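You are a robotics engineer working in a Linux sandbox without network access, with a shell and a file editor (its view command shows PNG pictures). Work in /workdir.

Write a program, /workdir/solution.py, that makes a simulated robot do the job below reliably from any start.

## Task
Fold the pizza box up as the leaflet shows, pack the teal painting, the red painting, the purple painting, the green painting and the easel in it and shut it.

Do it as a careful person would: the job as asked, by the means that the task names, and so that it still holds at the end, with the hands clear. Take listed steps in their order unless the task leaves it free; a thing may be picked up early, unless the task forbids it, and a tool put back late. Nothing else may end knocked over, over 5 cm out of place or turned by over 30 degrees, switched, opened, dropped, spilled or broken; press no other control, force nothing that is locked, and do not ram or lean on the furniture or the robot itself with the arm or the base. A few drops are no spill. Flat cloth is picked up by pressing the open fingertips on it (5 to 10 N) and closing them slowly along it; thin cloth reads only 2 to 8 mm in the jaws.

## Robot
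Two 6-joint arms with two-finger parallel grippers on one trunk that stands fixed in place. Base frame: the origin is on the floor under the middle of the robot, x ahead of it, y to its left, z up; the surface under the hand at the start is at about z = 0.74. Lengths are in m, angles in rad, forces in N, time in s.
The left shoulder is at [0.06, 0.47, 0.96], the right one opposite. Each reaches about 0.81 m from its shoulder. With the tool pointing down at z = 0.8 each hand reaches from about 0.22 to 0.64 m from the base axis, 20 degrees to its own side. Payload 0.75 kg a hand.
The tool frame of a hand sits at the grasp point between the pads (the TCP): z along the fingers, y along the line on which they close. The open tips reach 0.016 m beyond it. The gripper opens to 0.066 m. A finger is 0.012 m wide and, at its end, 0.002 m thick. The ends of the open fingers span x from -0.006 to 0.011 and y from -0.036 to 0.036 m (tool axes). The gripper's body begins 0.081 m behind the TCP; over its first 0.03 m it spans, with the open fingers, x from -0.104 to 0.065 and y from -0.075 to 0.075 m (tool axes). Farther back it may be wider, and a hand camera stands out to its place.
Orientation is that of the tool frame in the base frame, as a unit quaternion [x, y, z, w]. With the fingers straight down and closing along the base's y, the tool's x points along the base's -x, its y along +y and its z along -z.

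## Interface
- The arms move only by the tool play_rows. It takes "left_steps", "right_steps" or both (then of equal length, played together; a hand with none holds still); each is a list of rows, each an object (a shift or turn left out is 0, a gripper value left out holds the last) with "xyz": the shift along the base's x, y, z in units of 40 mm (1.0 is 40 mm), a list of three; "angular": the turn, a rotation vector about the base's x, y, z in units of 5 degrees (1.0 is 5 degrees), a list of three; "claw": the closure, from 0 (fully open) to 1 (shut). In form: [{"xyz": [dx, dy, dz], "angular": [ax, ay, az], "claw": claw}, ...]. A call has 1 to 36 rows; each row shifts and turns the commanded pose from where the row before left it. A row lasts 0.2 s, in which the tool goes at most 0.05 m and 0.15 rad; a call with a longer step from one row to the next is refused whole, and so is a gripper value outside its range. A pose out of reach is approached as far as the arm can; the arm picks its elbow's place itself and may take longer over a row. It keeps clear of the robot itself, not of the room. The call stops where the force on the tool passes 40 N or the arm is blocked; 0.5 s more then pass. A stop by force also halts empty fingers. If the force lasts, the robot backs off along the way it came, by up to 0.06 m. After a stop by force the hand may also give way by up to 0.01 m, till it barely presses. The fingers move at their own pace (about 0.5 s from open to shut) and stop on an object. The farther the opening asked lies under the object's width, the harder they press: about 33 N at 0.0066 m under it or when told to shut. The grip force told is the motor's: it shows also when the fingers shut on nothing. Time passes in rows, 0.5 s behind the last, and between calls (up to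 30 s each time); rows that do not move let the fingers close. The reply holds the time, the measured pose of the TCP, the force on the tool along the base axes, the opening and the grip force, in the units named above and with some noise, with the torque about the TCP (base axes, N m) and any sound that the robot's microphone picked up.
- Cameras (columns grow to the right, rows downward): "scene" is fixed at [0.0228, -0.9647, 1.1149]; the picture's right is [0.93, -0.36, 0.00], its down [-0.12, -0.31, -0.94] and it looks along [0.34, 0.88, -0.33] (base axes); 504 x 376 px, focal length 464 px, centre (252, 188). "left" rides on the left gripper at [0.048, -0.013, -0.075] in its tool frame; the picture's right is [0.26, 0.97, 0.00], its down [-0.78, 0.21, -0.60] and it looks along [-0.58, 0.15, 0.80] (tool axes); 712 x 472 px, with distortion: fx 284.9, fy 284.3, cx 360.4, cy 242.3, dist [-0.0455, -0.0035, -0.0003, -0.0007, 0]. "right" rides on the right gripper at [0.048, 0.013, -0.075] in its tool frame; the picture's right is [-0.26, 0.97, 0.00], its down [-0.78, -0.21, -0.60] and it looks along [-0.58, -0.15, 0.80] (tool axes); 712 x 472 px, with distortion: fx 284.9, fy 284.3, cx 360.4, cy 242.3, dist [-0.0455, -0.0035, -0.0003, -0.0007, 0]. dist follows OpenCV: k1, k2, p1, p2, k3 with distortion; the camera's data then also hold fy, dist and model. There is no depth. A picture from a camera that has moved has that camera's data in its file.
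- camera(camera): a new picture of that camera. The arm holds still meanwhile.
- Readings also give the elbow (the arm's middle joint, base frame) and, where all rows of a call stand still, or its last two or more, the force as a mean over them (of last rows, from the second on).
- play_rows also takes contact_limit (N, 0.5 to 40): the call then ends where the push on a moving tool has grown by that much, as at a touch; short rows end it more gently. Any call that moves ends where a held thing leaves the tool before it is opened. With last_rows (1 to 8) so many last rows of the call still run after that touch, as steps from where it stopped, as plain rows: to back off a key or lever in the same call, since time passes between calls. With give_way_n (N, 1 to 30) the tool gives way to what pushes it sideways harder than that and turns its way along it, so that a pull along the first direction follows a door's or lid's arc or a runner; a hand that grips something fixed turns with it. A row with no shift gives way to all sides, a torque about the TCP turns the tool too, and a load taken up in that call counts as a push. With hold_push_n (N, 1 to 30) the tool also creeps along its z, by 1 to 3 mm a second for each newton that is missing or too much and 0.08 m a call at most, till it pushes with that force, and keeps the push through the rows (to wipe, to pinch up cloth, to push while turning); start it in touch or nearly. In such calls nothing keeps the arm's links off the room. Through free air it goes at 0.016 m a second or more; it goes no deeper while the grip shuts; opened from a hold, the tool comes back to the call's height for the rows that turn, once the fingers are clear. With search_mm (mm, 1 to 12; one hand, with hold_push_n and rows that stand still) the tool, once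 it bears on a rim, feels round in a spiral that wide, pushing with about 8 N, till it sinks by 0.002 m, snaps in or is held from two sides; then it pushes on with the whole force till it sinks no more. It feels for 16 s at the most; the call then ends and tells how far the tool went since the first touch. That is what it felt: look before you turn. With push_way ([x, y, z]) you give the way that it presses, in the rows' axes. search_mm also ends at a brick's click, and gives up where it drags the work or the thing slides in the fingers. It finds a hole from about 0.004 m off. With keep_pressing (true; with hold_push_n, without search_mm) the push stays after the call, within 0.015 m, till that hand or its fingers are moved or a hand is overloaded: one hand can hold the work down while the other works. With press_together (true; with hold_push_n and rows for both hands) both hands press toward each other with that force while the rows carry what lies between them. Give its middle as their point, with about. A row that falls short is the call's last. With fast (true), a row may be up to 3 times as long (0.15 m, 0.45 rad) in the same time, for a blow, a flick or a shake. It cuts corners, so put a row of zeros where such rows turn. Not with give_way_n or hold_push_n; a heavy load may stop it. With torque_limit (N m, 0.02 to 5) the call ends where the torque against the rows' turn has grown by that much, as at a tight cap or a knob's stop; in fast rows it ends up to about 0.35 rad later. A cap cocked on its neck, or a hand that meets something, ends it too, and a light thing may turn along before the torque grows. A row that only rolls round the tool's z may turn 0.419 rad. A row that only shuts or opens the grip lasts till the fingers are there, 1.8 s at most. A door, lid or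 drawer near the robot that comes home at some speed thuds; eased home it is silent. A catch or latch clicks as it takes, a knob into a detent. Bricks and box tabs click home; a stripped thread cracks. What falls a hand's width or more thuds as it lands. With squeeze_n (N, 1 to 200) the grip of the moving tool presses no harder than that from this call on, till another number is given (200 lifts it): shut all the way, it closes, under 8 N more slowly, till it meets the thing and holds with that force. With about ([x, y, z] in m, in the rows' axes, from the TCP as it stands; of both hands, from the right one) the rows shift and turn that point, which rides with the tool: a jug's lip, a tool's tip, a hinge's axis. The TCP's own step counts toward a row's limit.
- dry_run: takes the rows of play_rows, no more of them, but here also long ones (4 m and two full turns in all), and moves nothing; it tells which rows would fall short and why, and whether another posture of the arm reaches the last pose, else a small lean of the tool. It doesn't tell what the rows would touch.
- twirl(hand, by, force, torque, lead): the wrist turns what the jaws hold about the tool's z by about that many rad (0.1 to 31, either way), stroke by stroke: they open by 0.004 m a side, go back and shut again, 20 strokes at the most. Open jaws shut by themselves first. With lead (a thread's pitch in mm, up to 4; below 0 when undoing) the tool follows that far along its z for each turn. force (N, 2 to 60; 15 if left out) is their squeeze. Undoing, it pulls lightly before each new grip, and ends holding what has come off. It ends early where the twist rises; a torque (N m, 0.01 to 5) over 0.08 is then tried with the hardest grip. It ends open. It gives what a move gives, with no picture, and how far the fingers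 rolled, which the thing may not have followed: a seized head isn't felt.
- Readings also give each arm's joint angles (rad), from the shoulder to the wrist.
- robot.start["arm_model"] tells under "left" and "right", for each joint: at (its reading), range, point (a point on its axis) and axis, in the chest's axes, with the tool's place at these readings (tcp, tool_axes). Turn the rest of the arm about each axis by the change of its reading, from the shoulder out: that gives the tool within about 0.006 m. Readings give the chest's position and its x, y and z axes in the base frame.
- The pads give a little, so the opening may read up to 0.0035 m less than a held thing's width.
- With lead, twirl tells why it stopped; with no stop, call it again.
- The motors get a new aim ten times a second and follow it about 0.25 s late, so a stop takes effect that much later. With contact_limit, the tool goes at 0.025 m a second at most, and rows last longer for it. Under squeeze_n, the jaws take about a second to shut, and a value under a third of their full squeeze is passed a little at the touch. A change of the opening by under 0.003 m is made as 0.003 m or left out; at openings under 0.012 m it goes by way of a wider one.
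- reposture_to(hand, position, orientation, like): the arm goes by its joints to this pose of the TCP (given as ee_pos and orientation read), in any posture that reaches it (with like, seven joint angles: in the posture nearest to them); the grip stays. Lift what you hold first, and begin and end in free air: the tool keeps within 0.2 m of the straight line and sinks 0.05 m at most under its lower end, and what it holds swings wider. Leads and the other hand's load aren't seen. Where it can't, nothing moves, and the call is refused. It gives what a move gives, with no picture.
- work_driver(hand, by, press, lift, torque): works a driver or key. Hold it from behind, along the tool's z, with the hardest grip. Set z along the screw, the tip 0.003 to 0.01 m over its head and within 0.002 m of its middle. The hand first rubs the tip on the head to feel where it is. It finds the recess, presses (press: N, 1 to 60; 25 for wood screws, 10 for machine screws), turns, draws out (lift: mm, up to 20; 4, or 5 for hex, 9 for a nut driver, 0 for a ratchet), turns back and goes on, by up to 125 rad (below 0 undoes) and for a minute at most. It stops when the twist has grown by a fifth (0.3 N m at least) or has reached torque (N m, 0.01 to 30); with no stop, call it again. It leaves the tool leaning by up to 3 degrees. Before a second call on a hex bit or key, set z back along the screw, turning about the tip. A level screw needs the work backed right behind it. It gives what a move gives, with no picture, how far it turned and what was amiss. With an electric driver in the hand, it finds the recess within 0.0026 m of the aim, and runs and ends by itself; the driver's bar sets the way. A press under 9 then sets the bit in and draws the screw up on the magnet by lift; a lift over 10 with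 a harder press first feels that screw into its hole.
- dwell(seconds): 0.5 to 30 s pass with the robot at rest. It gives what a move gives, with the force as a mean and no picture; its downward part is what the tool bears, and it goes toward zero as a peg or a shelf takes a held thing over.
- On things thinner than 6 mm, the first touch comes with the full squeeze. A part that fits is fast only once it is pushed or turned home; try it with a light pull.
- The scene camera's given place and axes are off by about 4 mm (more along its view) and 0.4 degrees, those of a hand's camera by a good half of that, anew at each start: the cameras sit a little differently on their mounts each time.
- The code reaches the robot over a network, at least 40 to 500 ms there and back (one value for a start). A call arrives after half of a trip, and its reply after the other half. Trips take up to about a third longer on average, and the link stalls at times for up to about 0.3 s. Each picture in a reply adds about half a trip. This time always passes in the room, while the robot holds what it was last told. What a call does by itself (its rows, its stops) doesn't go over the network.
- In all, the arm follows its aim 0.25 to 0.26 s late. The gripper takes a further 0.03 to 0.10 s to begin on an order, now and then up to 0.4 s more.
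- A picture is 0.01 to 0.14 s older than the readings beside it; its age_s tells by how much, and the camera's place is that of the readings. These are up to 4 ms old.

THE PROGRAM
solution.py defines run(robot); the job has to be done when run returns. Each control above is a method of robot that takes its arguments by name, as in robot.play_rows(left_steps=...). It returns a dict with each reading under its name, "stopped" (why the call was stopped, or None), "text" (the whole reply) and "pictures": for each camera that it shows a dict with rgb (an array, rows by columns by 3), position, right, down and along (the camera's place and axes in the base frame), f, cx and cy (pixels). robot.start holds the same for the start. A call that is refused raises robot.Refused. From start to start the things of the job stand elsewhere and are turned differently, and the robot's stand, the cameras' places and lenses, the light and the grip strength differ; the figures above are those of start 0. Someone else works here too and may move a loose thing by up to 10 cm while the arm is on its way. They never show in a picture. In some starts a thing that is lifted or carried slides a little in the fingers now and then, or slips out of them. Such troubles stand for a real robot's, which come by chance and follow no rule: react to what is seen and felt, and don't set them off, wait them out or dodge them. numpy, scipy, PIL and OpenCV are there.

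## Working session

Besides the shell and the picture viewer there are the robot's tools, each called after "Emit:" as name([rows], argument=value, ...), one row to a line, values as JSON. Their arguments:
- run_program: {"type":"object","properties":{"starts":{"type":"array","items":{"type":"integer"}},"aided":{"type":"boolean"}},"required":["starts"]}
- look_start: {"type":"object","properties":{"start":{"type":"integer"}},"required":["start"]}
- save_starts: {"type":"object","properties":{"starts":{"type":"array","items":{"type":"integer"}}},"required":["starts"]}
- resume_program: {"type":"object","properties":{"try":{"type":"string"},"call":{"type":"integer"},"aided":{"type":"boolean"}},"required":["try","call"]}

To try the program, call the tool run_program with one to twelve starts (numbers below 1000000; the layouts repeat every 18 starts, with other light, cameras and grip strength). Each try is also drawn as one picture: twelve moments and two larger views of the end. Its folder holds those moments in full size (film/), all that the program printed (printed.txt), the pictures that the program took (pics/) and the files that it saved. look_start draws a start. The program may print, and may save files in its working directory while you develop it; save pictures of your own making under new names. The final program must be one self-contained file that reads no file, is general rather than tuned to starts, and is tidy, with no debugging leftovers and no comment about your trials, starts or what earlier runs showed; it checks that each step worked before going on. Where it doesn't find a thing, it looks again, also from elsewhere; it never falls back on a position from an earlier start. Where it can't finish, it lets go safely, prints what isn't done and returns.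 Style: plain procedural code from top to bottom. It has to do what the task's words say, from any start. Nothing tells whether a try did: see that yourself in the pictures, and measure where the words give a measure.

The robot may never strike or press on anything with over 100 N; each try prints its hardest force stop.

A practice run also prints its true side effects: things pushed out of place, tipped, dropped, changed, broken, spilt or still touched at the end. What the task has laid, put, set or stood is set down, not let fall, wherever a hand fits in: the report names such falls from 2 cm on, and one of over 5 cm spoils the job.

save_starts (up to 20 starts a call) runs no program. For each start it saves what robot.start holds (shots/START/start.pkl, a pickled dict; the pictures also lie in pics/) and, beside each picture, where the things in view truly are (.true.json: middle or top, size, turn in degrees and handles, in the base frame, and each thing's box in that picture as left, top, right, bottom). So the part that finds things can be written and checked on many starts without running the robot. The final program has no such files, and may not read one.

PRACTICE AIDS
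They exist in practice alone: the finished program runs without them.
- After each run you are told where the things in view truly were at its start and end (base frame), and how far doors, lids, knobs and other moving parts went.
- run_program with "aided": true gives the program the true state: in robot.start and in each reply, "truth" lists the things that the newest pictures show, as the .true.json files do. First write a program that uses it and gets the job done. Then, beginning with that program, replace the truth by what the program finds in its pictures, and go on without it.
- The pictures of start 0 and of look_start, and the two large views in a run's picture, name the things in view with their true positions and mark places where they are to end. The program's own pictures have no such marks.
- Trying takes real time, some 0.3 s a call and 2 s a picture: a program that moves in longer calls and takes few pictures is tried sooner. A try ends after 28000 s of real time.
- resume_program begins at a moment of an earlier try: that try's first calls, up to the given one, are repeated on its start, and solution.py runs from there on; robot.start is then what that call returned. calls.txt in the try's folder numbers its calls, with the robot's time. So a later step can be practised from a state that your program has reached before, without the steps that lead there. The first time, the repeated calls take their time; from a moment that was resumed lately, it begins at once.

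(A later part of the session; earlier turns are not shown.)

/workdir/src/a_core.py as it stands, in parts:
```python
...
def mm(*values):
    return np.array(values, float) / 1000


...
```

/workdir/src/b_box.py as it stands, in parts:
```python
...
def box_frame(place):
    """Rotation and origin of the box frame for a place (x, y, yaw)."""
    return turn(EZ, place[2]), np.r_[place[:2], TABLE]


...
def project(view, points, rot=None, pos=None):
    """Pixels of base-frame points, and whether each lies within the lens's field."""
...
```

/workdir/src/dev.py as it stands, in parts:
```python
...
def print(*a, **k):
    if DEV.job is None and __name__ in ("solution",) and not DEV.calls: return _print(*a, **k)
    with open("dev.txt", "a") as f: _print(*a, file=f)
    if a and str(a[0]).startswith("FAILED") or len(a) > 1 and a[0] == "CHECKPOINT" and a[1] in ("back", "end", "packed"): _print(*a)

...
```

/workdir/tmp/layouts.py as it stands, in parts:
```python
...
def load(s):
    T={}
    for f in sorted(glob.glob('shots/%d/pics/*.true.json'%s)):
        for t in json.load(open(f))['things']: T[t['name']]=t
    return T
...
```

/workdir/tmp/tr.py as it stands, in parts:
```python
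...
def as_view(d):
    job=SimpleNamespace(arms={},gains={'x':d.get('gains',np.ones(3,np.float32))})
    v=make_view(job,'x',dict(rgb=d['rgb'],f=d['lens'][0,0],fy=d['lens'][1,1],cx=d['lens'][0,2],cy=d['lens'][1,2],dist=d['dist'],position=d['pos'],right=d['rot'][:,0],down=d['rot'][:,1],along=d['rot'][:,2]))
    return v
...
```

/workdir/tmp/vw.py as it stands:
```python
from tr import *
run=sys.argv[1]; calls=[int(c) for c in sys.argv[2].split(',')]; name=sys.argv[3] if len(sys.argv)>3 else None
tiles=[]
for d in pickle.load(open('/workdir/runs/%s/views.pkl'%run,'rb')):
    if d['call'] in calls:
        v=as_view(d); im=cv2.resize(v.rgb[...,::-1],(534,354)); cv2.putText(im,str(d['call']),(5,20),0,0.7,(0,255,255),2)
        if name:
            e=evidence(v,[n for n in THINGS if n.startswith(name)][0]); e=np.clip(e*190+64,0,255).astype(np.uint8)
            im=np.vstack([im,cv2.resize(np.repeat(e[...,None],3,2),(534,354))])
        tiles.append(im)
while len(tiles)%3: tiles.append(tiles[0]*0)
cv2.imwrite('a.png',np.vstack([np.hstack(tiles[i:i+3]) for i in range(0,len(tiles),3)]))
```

View /workdir/tmp/a.png

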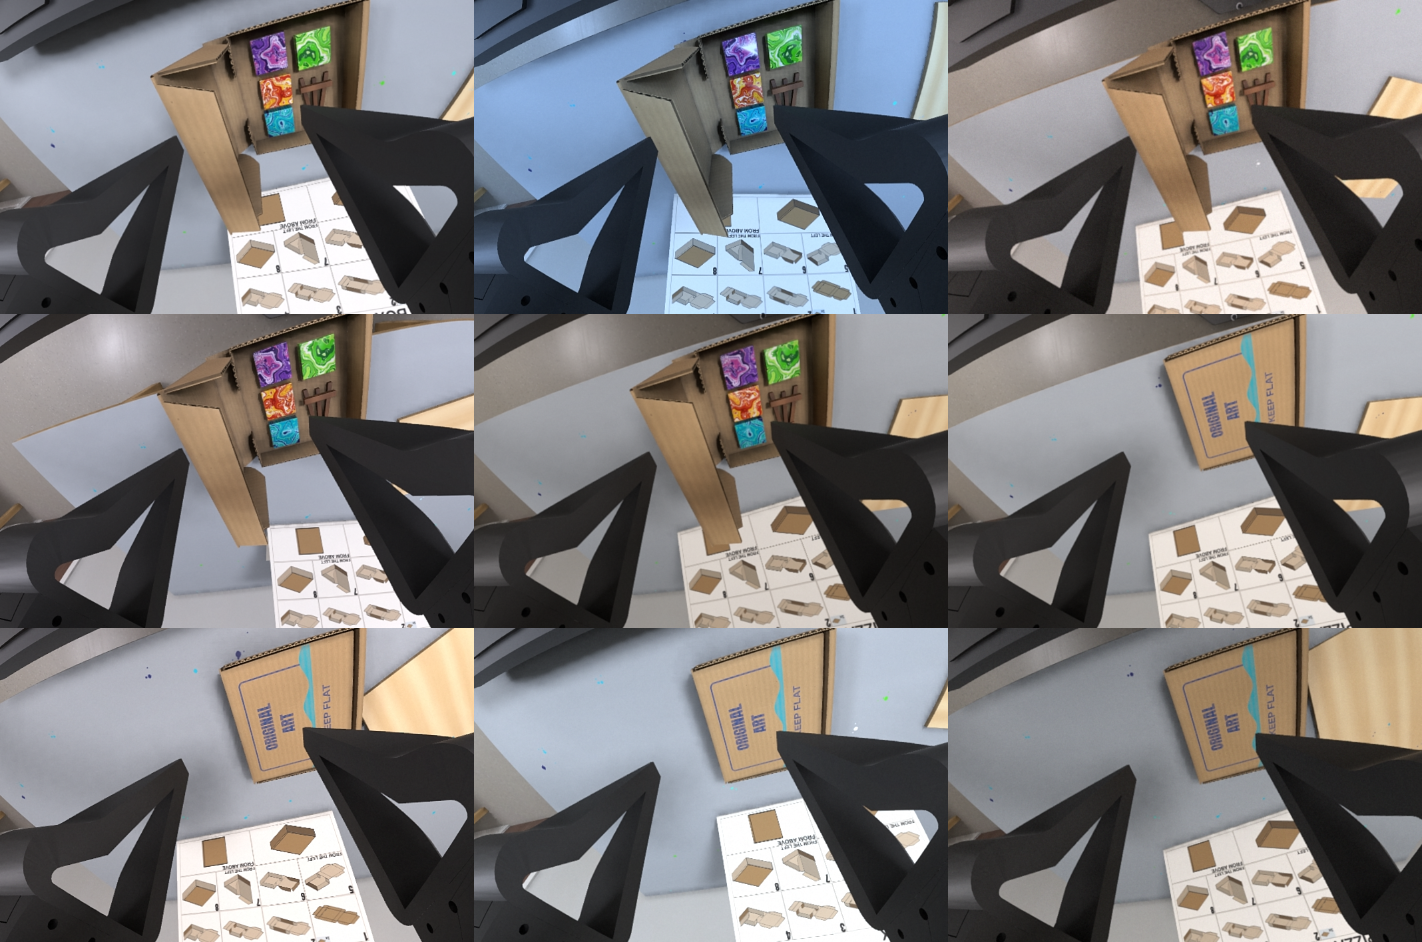

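```bash
cd /workdir && grep -A40 "CHECKPOINT flap" runs/106_start33/dev.txt | cut -c1-190; echo; grep -A16 "CHECKPOINT flap" runs/106_start51/dev.txt | cut -c1-190;  echo; grep -A16 "CHECKPOINT flap" runs/106_start20/dev.txt | cut -c1-190
```

```text
CHECKPOINT flap call 602 t 1525 386 -174 y5 t0 | be81,83 w97,97,71
604 locate 386 -174 y5 err [-0.5  3.3 -0.2] n133 s0.87 d1.1 
611 overview 372 -189 y-0 err [ 3.9  0.2 -0.6] n174 s0.65 d0.7 b -9/-0 l 12/0 f 71/71
613 overview 371 -188 y-0 err [ 3.6  0.5 -0.8] n305 s0.65 d0.5 b -6/-0 l 8/0 f 70/71
617 hold ((-55, 15), 40, 0) 0.14 [-52 15 4.4][-52 15 4.4] op0 gf26 F[-1 2 17] 368 -185 y1 t5 | be81,83 w97,97,71
622 lifted [-9 -153 221.5][-9 -152 220.2] op2 gf33 F[-5 -5 -2] 371 -181 y4 t3 | be81,84 w97,97,65 L0,42
629 overview 368 -184 y4 err [-0.   0.5  0. ] n193 s0.83 d0.6 b 6/8 l 19/17 f 70/71
633 hold ((-55, 15), 40, 0) 0.15 [-52 15 3.2][-52 15 3.2] op0 gf26 F[1 -1 16] 367 -179 y4 t0 | be82,83 w97,97,71 L8,17
638 upright [2 -75 204.9][2 -75 204.9] op0 gf26 F[-5 -2 0] 366 -178 y4 t0 | be82,84 w97,97,71 L8,66
644 overview 371 -181 y3 err [ 4.2  1.4 -0.6] n175 s0.74 d0.6 b -0/4 l 28/24 f 67/71
648 hold ((-30, 15), 40, 0) 0.12 [-24 18 3.4][-24 18 3.4] op0 gf26 F[-1 1 18] 366 -179 y4 t0 | be82,83 w97,97,71 L5,24
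652 upright [3 -72 204.4][3 -72 204.4] op0 gf26 F[-5 -1 1] 367 -179 y4 t0 | be82,83 w97,97,71 L4,24
658 overview 371 -182 y3 err [ 3.8  0.7 -0.7] n170 s0.73 d0.6 b -2/3 l 28/23 f 64/68
662 hold ((-55, 15), 40, 0) 0.15 [-50 15 3.4][-50 15 3.4] op0 gf26 F[1 -3 16] 366 -178 y5 t0 | be82,83 w97,97,68 L4,23
666 upright [3 -74 205.1][3 -74 205.1] op0 gf26 F[-6 -3 -0] 366 -178 y5 t0 | be82,83 w97,97,68 L4,24
672 overview 365 -181 y5 err [-1.3  0.6  0.3] n198 s0.77 d0.5 b 3/3 l 22/23 f 68/68
  STOP 676 stopped in row 5 (left hand): the force on the tool passed its limit at 40 N (the readings
676 hold ((-30, 15), 40, 0) 0.13 [-35 16 3.7][-35 16 3.7] op0 gf0 F[-2 3 1] 367 -178 y5 t0 | be82,83 w97,97,68 L4,23
681 upright [-5 -70 204.0][-5 -70 204.0] op0 gf26 F[-5 -1 0] 368 -176 y6 t0 | be82,83 w97,97,73 L3,72
FAILED the lid could not be raised

CHECKPOINT flap call 597 t 1476 386 -171 y4 t0 | be83,82 w94,94,74
599 locate 386 -173 y4 err [-0.9  2.5  0.4] n127 s0.84 d1.2 
601 overview 386 -174 y4 err [-0.5  1.1  0.3] n317 s0.81 d0.5 
608 overview 371 -186 y-1 err [ 3.8  0.7 -0.5] n168 s0.63 d0.7 b -7/-0 l 11/0 f 75/74
610 overview 367 -186 y0 err [-0.2  1.  -0.1] n383 s0.84 d0.4 b 2/-0 l -1/0 f 77/74
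614 hold ((-55, 15), 40, 0) 0.15 [-50 16 2.5][-50 16 2.5] op0 gf26 F[5 -11 15] 364 -183 y1 t0 | be83,82 w94,94,74
619 lifted [2 -150 220.6][2 -149 219.1] op2 gf33 F[-7 -6 1] 363 -182 y1 t0 | be83,87 w94,94,75 L0,13
626 overview 368 -184 y0 err [ 4.1  1.3 -0.4] n190 s0.73 d0.6 b 15/22 l 10/-1 f 72/74
630 hold ((-55, 15), 40, 0) 0.16 [-51 15 2.8][-51 15 2.8] op0 gf26 F[5 -10 15] 362 -180 y2 t0 | be83,83 w94,94,74 L20,-1
635 upright [2 -71 204.2][2 -71 204.2] op0 gf25 F[-4 -3 1] 362 -179 y2 t0 | be83,90 w94,94,74 L20,9
641 overview 366 -181 y1 err [ 3.   1.7 -0.2] n196 s0.74 d0.5 b 33/38 l 6/-0 f 72/74
CHECKPOINT back call 641 t 1608 362 -178 y2 t0 | be85,85 w94,94,74 L38,-0
646 found teal  [509.5  76.  749. ] y8 s0.89 box [148.7 254.5] err [ 0.6 -2.8  0. ] y0 tilt 0
646 found red p [600.2  88.  749. ] y4 s0.67 box [239.6 264.9] err [ 2.1 -2.3  0. ] y-5 tilt 0
646 found purpl [496.8 171.3 749. ] y7 s0.93 box [137.7 350.1] err [ 0.3 -1.7  0. ] y0 tilt 0
646 found green [587.5 183.2 749. ] y10 s0.94 box [228.6 360.3] err [ 1.8 -1.3  0. ] y0 tilt 0
646 found easel [529.  271.5 749. ] y8 s0.76 box [171.8 449.7] err [-0.1 -1.   0. ] y0 tilt 0

CHECKPOINT flap call 673 t 1689 396 -181 y5 t0 | be83,82 w88,93,71
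675 locate 392 -181 y4 err [ 0.3  0.5 -0.3] n133 s0.94 d1.1 
682 overview 352 -185 y1 err [0.2 0.4 0.1] n254 s0.93 d0.5 b -4/-0 l 6/-0 f 75/71
686 hold ((-55, 15), 35, 0) 0.13 [-51 13 7.1][-51 13 7.1] op0 gf25 F[2 -5 16] 355 -185 y1 t0 | be83,82 w88,93,71
691 lifted [-0 -147 220.0][-0 -146 218.5] op2 gf32 F[-8 -7 -0] 355 -183 y1 t0 | be83,85 w88,93,72 L0,36
698 overview 351 -183 y1 err [0.2 0.8 0.1] n213 s0.85 d0.5 b 10/11 l 16/15 f 72/71
702 hold ((-55, 15), 35, 0) 0.14 [-52 12 7.2][-52 12 7.2] op0 gf25 F[-0 2 17] 354 -183 y2 t0 | be83,83 w88,93,71 L11,15
706 upright [2 -77 204.9][2 -77 204.9] op0 gf26 F[-5 -4 -0] 354 -182 y2 t0 | be83,88 w88,93,71 L11,38
712 overview 350 -182 y2 err [0.  0.4 0.2] n241 s0.92 d0.5 b 25/28 l 20/17 f 72/71
CHECKPOINT back call 712 t 1813 354 -181 y2 t0 | be83,83 w88,93,71 L28,17
715 found teal  [658.  111.3 749. ] y86 s0.89 box [316.5 284.4] err [-0.  -1.1  0. ] y2 tilt 0
715 found red p [666.9 201.2 749. ] y0 s0.66 box [327.9 374. ] err [-0.8 -0.1  0. ] y5 tilt 0
715 found purpl [563.5 121.8 749. ] y84 s0.90 box [222.3 297.5] err [-0.6 -0.3  0. ] y1 tilt 0
715 found green [573.3 211.8 749. ] y85 s0.92 box [234.6 387.2] err [-0.5  0.7  0. ] y-1 tilt 0
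715 found easel [472.7 175.8 749. ] y84 s0.79 box [133.1 354. ] err [-1.8 -1.   0. ] y0 tilt 0
-- teal painting left (270, 42) [305.   5. 740.] -315.0
717 seen teal  [656.5 112.1 749. ] y84 s0.35 box [315.  285.2] err [-1.5 -0.3  0. ] y0 tilt 0
```

View /workdir/runs/106_start33/film.png

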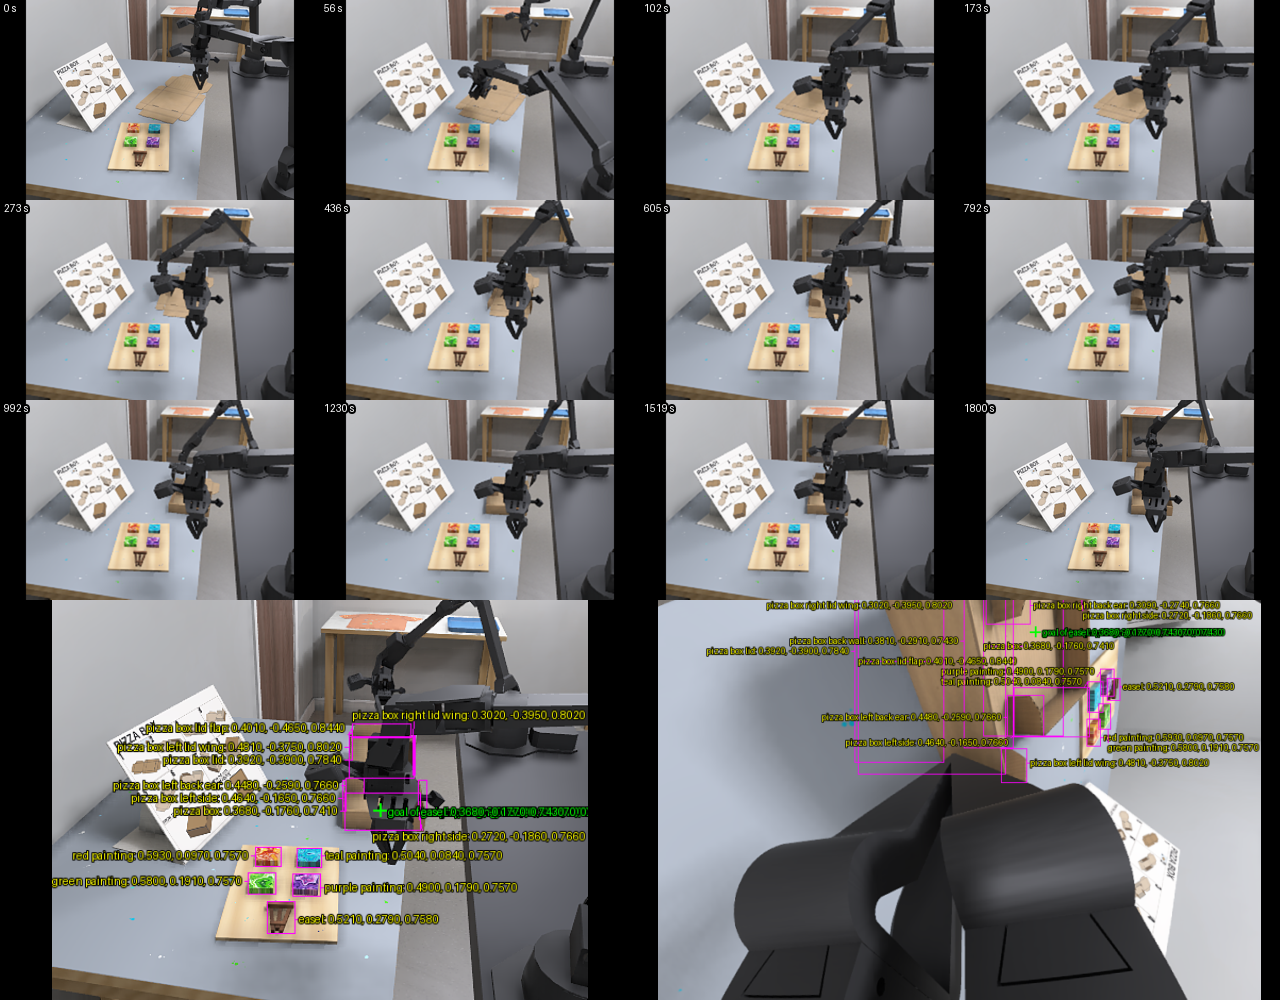

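```bash
cd /workdir && for r in runs/09[45]_* runs/106_*; do a=$(grep "CHECKPOINT flap" $r/dev.txt | grep -o "be[0-9,]*"); b=$(grep "CHECKPOINT back" $r/dev.txt | grep -o "L[-0-9,]*$"); n=$(grep -cE " upright " $r/dev.txt); t=$(grep -E "^[0-9]+ hold \(\(-[35]" $r/dev.txt | grep -v 176 | grep -o " t[0-9]* " | tr -d '\n'); [ -n "$a" ] && echo $a $b bends $n $t $(basename $r); done | sort; grep -E "turned" runs/106_start33/dev.txt runs/106_start29/dev.txt | cut -c1-200; grep "CHECKPOINT ears" runs/106_*/dev.txt | cut -c1-150
```

```text
be81,83 L34,7 bends 1 t0 t0 095_start19
be81,83 bends 4 t5 t0 t0 t0 t0 106_start33
be82,81 L34,8 bends 1 t0 t0 106_start43
be82,82 L31,14 bends 1 t0 t0 095_start41
be82,82 L34,6 bends 1 t0 t0 095_start33
be82,82 L36,6 bends 1 t0 t0 094_start20
be82,83 L34,7 bends 1 t0 t0 095_start27
be82,83 L34,7 bends 1 t0 t0 095_start35
be82,83 L34,8 bends 1 t0 t0 106_start22
be82,83 L35,7 bends 1 t0 t0 094_start18
be82,83 L35,7 bends 1 t0 t0 106_start29
be82,83 L36,5 bends 1 t0 t0 094_start29
be82,83 L37,-0 bends 1 t0 t0 095_start50
be82,84 L32,12 bends 1 t0 t0 094_start34
be82,84 L32,13 bends 1 t0 t0 095_start44
be83,82 L28,17 bends 1 t0 t0 106_start20
be83,82 L33,11 bends 1 t0 t0 106_start42
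be83,82 L34,10 bends 1 t0 t0 106_start30
be83,82 L34,7 bends 1 t0 t0 106_start50
be83,82 L35,8 bends 1 t0 t0 095_start22
be83,82 L36,6 bends 1 t0 t0 095_start46
be83,82 L38,-0 bends 1 t0 t0 106_start51
be83,83 L29,16 bends 1 t0 t0 094_start25
be83,83 L31,14 bends 1 t0 t0 095_start49
be83,83 L32,11 bends 1 t0 t0 106_start21
be83,83 L34,7 bends 1 t0 t0 106_start35
be83,83 L35,8 bends 1 t0 t0 106_start37
be83,84 L38,-0 bends 1 t0 t0 094_start24
be84,82 L33,10 bends 1 t0 t0 t0 t0 094_start21
be84,83 L39,-0 bends 1 t0 t0 095_start52
runs/106_start33/dev.txt:219 turned [79 65 30.5][77 67 30.5] op2 gf33 F[-2 0 1] 385 -243 y3 t0 | s88,82 fe141,-4 be-22,-4 F-3,1,2
runs/106_start33/dev.txt:226 turned [77 -65 31.6][79 -64 31.6] op2 gf30 F[-9 -4 3] 387 -242 y4 t0 | s90,82 fe81,-4 be143,-4
runs/106_start33/dev.txt:233 turned [-79 -61 32.4][-80 -60 32.4] op2 gf33 F[5 5 -6] 386 -242 y3 t0 | s90,89 fe81,-4 be82,145 F-1,0,0
runs/106_start33/dev.txt:248 turned [-84 65 32.2][-83 66 32.2] op2 gf33 F[6 7 -7] 388 -243 y4 t1 | s90,89 fe81,146 be82,83 F-3,1,2
runs/106_start29/dev.txt:238 turned [81 63 31.0][79 65 31.0] op2 gf27 F[-7 -5 2] 393 -281 y3 t0 | s90,87 fe145,-12 be-27,-12
runs/106_start29/dev.txt:245 turned [79 -65 31.6][81 -64 31.6] op2 gf27 F[-8 -2 3] 394 -281 y3 t0 | s91,87 fe83,-12 be144,-12
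runs/106_start29/dev.txt:252 turned [-76 -62 32.5][-78 -61 32.5] op2 gf26 F[7 6 -5] 393 -281 y3 t0 | s91,89 fe83,-12 be82,146 F-1,0,1
runs/106_start29/dev.txt:267 turned [-81 62 32.2][-79 64 32.2] op2 gf27 F[6 6 -5] 391 -280 y3 t0 | s91,88 fe83,146 be82,84 F-2,0,1
runs/106_start20/dev.txt:CHECKPOINT ears call 291 t 744 392 -240 y3 t0 | s87,90 fe82,84 be83,83
runs/106_start21/dev.txt:CHECKPOINT ears call 269 t 725 388 -246 y3 t0 | s84,86 fe83,84 be84,84 F-1,0,0
runs/106_start22/dev.txt:CHECKPOINT ears call 288 t 718 382 -241 y3 t0 | s85,85 fe83,83 be83,84 F-1,0,1
runs/106_start29/dev.txt:CHECKPOINT ears call 271 t 677 391 -280 y3 t0 | s91,88 fe83,83 be82,84 F-1,1,0
runs/106_start30/dev.txt:CHECKPOINT ears call 284 t 757 390 -243 y3 t0 | s87,89 fe83,84 be84,83
runs/106_start33/dev.txt:CHECKPOINT ears call 252 t 648 388 -242 y4 t0 | s90,83 fe81,84 be82,83 F-1,1,0
runs/106_start35/dev.txt:CHECKPOINT ears call 294 t 733 379 -245 y3 t0 | s90,88 fe83,84 be83,83 F-1,0,0
runs/106_start37/dev.txt:CHECKPOINT ears call 279 t 746 389 -242 y3 t0 | s89,90 fe83,83 be83,83
runs/106_start42/dev.txt:CHECKPOINT ears call 297 t 752 383 -285 y4 t0 | s84,82 fe83,84 be83,83 F-1,0,0
runs/106_start43/dev.txt:CHECKPOINT ears call 262 t 635 375 -241 y3 t0 | s90,84 fe81,83 be83,82 F-1,0,0
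runs/106_start50/dev.txt:CHECKPOINT ears call 259 t 617 377 -250 y2 t0 | s84,90 fe82,84 be83,82 F-1,1,1
runs/106_start51/dev.txt:CHECKPOINT ears call 268 t 681 386 -241 y3 t0 | s88,90 fe83,83 be83,83
```

```bash
cd /workdir/tmp && cat > crop.py <<'EOT'
from tr import *
import pickle
V=pickle.load(open('/workdir/runs/106_start33/views.pkl','rb')); tiles=[]
for d in V:
    if d['call'] in (611,613,629,644,658,672):
        v=as_view(d); R,t=box_frame(d['true'][0]); px=project(v,(t+R@mm(0,-95,10))[None])[0][0].astype(int)
        im=cv2.copyMakeBorder(v.rgb[...,::-1],200,200,200,200,0)[px[1]+200-120:px[1]+200+120,px[0]+200-120:px[0]+200+120]
        tiles.append(cv2.resize(im,(480,480),interpolation=cv2.INTER_CUBIC)); print(d['call'],{k:round(x) for k,x in d['true'][1].items()}, d['truth']['pizza box']['tilt'])
cv2.imwrite('a.png',np.vstack([np.hstack(tiles[i:i+3]) for i in (0,3)]))
EOT
python3 crop.py; tail -30 ../runs/106_start33/printed.txt | cut -c1-300
```

```text
611 {'front': 89, 'top': 92, 'inner': 87, 'back': 0, 'lid': 0, 'flap': 71, 'far side': 90, 'far front ear': 90, 'far back ear': 81, 'far wing': 97, 'near side': 89, 'near front ear': 90, 'near back ear': 83, 'near wing': 97} 0
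613 {'front': 89, 'top': 92, 'inner': 87, 'back': 0, 'lid': 0, 'flap': 71, 'far side': 90, 'far front ear': 90, 'far back ear': 81, 'far wing': 97, 'near side': 89, 'near front ear': 90, 'near back ear': 83, 'near wing': 97} 0
629 {'front': 89, 'top': 92, 'inner': 88, 'back': 8, 'lid': 17, 'flap': 71, 'far side': 89, 'far front ear': 90, 'far back ear': 82, 'far wing': 97, 'near side': 89, 'near front ear': 90, 'near back ear': 83, 'near wing': 97} 0
644 {'front': 89, 'top': 92, 'inner': 88, 'back': 4, 'lid': 24, 'flap': 71, 'far side': 89, 'far front ear': 90, 'far back ear': 82, 'far wing': 97, 'near side': 89, 'near front ear': 90, 'near back ear': 83, 'near wing': 97} 0
658 {'front': 89, 'top': 92, 'inner': 88, 'back': 3, 'lid': 23, 'flap': 68, 'far side': 89, 'far front ear': 90, 'far back ear': 82, 'far wing': 97, 'near side': 89, 'near front ear': 90, 'near back ear': 83, 'near wing': 97} 0
672 {'front': 89, 'top': 92, 'inner': 88, 'back': 3, 'lid': 23, 'flap': 68, 'far side': 89, 'far front ear': 90, 'far back ear': 82, 'far wing': 97, 'near side': 89, 'near front ear': 90, 'near back ear': 83, 'near wing': 97} 0
FAILED the lid could not be raised
```

View /workdir/tmp/a.png

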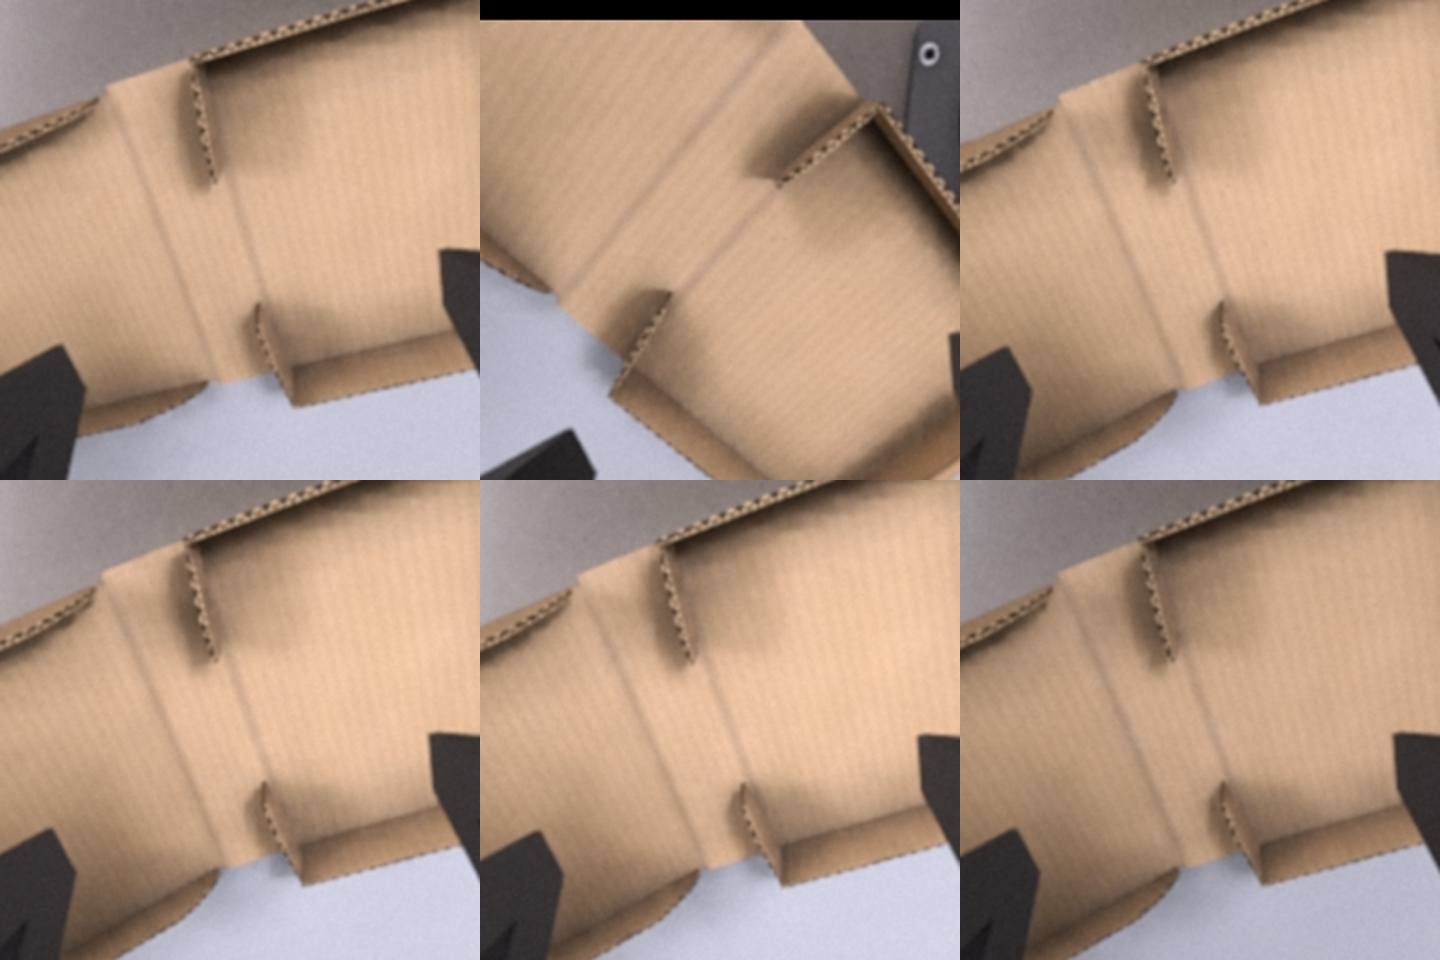

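```bash
cd /workdir && grep -c SLIPPED runs/*/dev.txt | grep -v ":0"; echo; grep -l "grip right" runs/*/dev.txt | wc -l; for f in $(grep -l SLIPPED runs/*/dev.txt); do echo $f; grep -B3 -A2 SLIPPED $f | cut -c1-170; done | head -90; grep -A30 SLIPPED runs/106_start37/dev.txt | cut -c1-150 | head -24
```

```text
runs/094_start18/dev.txt:1
runs/095_start44/dev.txt:1
runs/106_start37/dev.txt:1
runs/106_start50/dev.txt:1
runs/106_start51/dev.txt:1

32
runs/094_start18/dev.txt
654 seen teal  [304.3   2.8 740. ] y-69 s0.90 box [-46.8 182. ] err [-0.5  0.1  0. ] y1 tilt 0
657 grip right tip [304.6   3.  746. ] op 49.2 F [1.2 1.1 6.3] t 1620
  STOP 658 stopped in row 6 (right hand): the held thing left the tool; the commanded pose is now the
SLIPPED teal painting
670 found teal  [302.7   1.3 740. ] y20 s0.95 box [-48.4 180.5] err [-1.1 -1.3  0. ] y0 tilt 0
-- teal painting right (0, 0) [ 408.1 -214.2  743. ] -0.004770972853704302
runs/095_start44/dev.txt
835 seen easel [454.7 105.2 749. ] y135 s0.80 box [104.7 288.3] err [2.7 2.7 0. ] y0 tilt 0
841 grip left tip [471.2 122.  753.3] op 51.1 F [0.1 0.4 5.2] t 2265
  STOP 842 stopped in row 13 (left hand): the held thing left the tool; the commanded pose is now the
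SLIPPED easel
845 found easel [394.7  68.4 740. ] y161 s0.66 box [ 44.7 251.6] err [4.7 1.9 1. ] y-2 tilt 10
-- easel right (270, 24) [ 385.3 -152.2  743. ] -269.9322850660983
runs/106_start37/dev.txt
693 seen teal  [305.8   3.5 740. ] y-69 s0.96 box [-39.3 186.2] err [ 0.8 -0.4  0. ] y1 tilt 0
699 grip right tip [306.2   4.1 744.1] op 49.2 F [-4.5 -7.9  2.6] t 1810
  STOP 700 stopped in row 16 (right hand): the held thing left the tool; the commanded pose is now th
SLIPPED teal painting
710 found teal  [345.6 -85.7 740. ] y56 s0.79 box [-1.4 96.2] err [  8.3 -10.7   0. ] y34 tilt 68
-- teal painting right (0, 0) [ 406.9 -215.6  743. ] 1.2481516830120445
runs/106_start50/dev.txt
728 seen red p [306.5   5.8 740. ] y-69 s0.82 box [-35.3 192.1] err [0.4 0.6 0. ] y2 tilt 0
734 grip right tip [306.1   5.2 744.6] op 49.5 F [0.1 0.2 6.2] t 1757
  STOP 735 stopped in row 14 (right hand): the held thing left the tool; the commanded pose is now th
SLIPPED red painting
745 found red p [320.7 -31.7 740. ] y31 s0.73 box [-22.  154.3] err [0.3 1.  0. ] y2 tilt 0
-- red painting right (0, 0) [ 347.2 -220.4  743. ] 1.355800510548618
runs/106_start51/dev.txt
811 seen easel [528.3 272.1 749. ] y8 s0.81 box [181.4 447.7] err [-0.8 -0.4  0. ] y0 tilt 0
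814 grip left tip [530.3 250.8 753.2] op 51.1 F [-1.8  0.   5.5] t 1925
  STOP 815 stopped in row 8 (left hand): the held thing left the tool; the commanded pose is now the 
SLIPPED easel
820 found easel [529.  260.2 749. ] y3 s0.76 box [181.7 435.7] err [ 0.1 -1.3  0. ] y-1 tilt 0
-- easel left (90, 0) [350.   5. 740.] -160.0
SLIPPED teal painting
710 found teal  [345.6 -85.7 740. ] y56 s0.79 box [-1.4 96.2] err [  8.3 -10.7   0. ] y34 tilt 68
-- teal painting right (0, 0) [ 406.9 -215.6  743. ] 1.2481516830120445
not seen teal painting 0.3389222438777308
723 found teal  [346.3 -85.7 740. ] y59 s0.81 box [-0.7 96.1] err [  9.  -10.7   0. ] y37 tilt 68
-- teal painting right (0, 0) [ 406.9 -215.6  743. ] 1.2481516830120445
not seen teal painting 0.3110084898893059
736 found teal  [345.6 -86.4 740. ] y54 s0.79 box [-1.4 95.5] err [  8.3 -11.4   0. ] y32 tilt 68
-- teal painting right (0, 0) [ 406.9 -215.6  743. ] 1.2481516830120445
not seen teal painting 0.3287888097183703
749 found teal  [345.6 -86.4 740. ] y55 s0.80 box [-1.4 95.5] err [  8.3 -11.4   0. ] y33 tilt 68
-- teal painting right (0, 0) [ 406.9 -215.6  743. ] 1.2481516830120445
not seen teal painting 0.3363876302766125
762 found teal  [345.6 -86.4 740. ] y54 s0.80 box [-1.4 95.5] err [  8.3 -11.4   0. ] y32 tilt 68
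-- teal painting right (0, 0) [ 406.9 -215.6  743. ] 1.2481516830120445
not seen teal painting 0.3347117222592258
775 found teal  [346.3 -85.7 740. ] y59 s0.80 box [-0.7 96.1] err [  9.  -10.7   0. ] y37 tilt 68
-- teal painting right (0, 0) [ 406.9 -215.6  743. ] 1.2481516830120445
not seen teal painting 0.32660490808342063
788 found teal  [346.3 -85.7 740. ] y59 s0.80 box [-0.7 96.1] err [  9.  -10.7   0. ] y37 tilt 68
-- teal painting right (0, 0) [ 406.9 -215.6  743. ] 1.2481516830120445
not seen teal painting 0.3197460154616155
801 found teal  [345.6 -85.7 740. ] y55 s0.80 box [-1.4 96.2] err [  8.3 -10.7   0. ] y33 tilt 68
-- teal painting right (0, 0) [ 406.9 -215.6  743. ] 1.2481516830120445
```

```bash
cd /workdir/tmp && python3 - <<'EOT'
import pickle
V=pickle.load(open('/workdir/runs/106_start37/views.pkl','rb'))
print([(d['call'],d['camera']) for d in V if 690<d['call']<730])
print(V[-1]['truth']['teal painting'])
EOT
python3 vw.py 106_start37 702,704,706,708,710,713 teal
```

```text
[(691, 'right'), (693, 'right'), (704, 'left'), (706, 'left'), (708, 'left'), (710, 'left'), (713, 'right'), (717, 'left'), (719, 'left'), (721, 'left'), (723, 'left'), (726, 'right')]
{'name': 'teal painting', 'centre': [0.374, -0.027, 0.748], 'size': [0.05, 0.05, 0.016], 'yaw': -88.0, 'tilt': 180, 'foot_top_z': [0.74, 0.756]}
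```

```bash
cd /workdir/tmp && tail -12 ../runs/106_start37/dev.txt | cut -c1-160; python3 - <<'EOT'
from tr import *
import pickle
V=pickle.load(open('/workdir/runs/106_start37/views.pkl','rb'))
sel=[d for d in V if d['call'] in (704,706,708,710,713)]+V[-12:]
tiles=[]
for d in sel:
    t=d['truth']['teal painting']; v=as_view(d); px,seen=project(v,np.array([t['centre']])); px=px[0].astype(int)
    if not seen[0]: continue
    im=cv2.copyMakeBorder(v.rgb[...,::-1],200,200,200,200,0)[px[1]+200-80:px[1]+200+80,px[0]+200-80:px[0]+200+80]
    im=cv2.resize(im,(360,360),interpolation=cv2.INTER_CUBIC); cv2.putText(im,'%d t%d'%(d['call'],t['tilt']),(5,20),0,0.7,(0,255,255),2); tiles.append(im)
tiles=tiles[:12]
while len(tiles)%4: tiles.append(tiles[0]*0)
cv2.imwrite('a.png',np.vstack([np.hstack(tiles[i:i+4]) for i in range(0,len(tiles),4)]))
EOT
```

```text
-- teal painting right (0, 0) [ 406.9 -215.6  743. ] 1.2481516830120445
not seen teal painting 0.311706117932843
905 found teal  [346.3 -85.7 740. ] y59 s0.81 box [-0.7 96.1] err [  9.  -10.7   0. ] y37 tilt 68
-- teal painting right (0, 0) [ 406.9 -215.6  743. ] 1.2481516830120445
not seen teal painting 0.32038184934332103
918 found teal  [344.9 -85.1 743. ] y55 s0.80 box [-2.1 96.8] err [  7.6 -10.1   3. ] y33 tilt 68
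-- teal painting right (0, 0) [ 406.9 -215.6  743. ] 1.2481516830120445
921 seen teal  [346.4 -69.4 740. ] y45 s0.35 box [ -0.3 112.4] err [9.1 5.6 0. ] y23 tilt 68
-- teal painting right (0, 0) [ 406.9 -215.6  743. ] 1.2481516830120445
924 seen teal  [346.2 -74.  740. ] y47 s0.49 box [ -0.6 107.8] err [8.9 1.  0. ] y25 tilt 68
not seen teal painting 0.26896472102360297
FAILED not found: the teal painting
```

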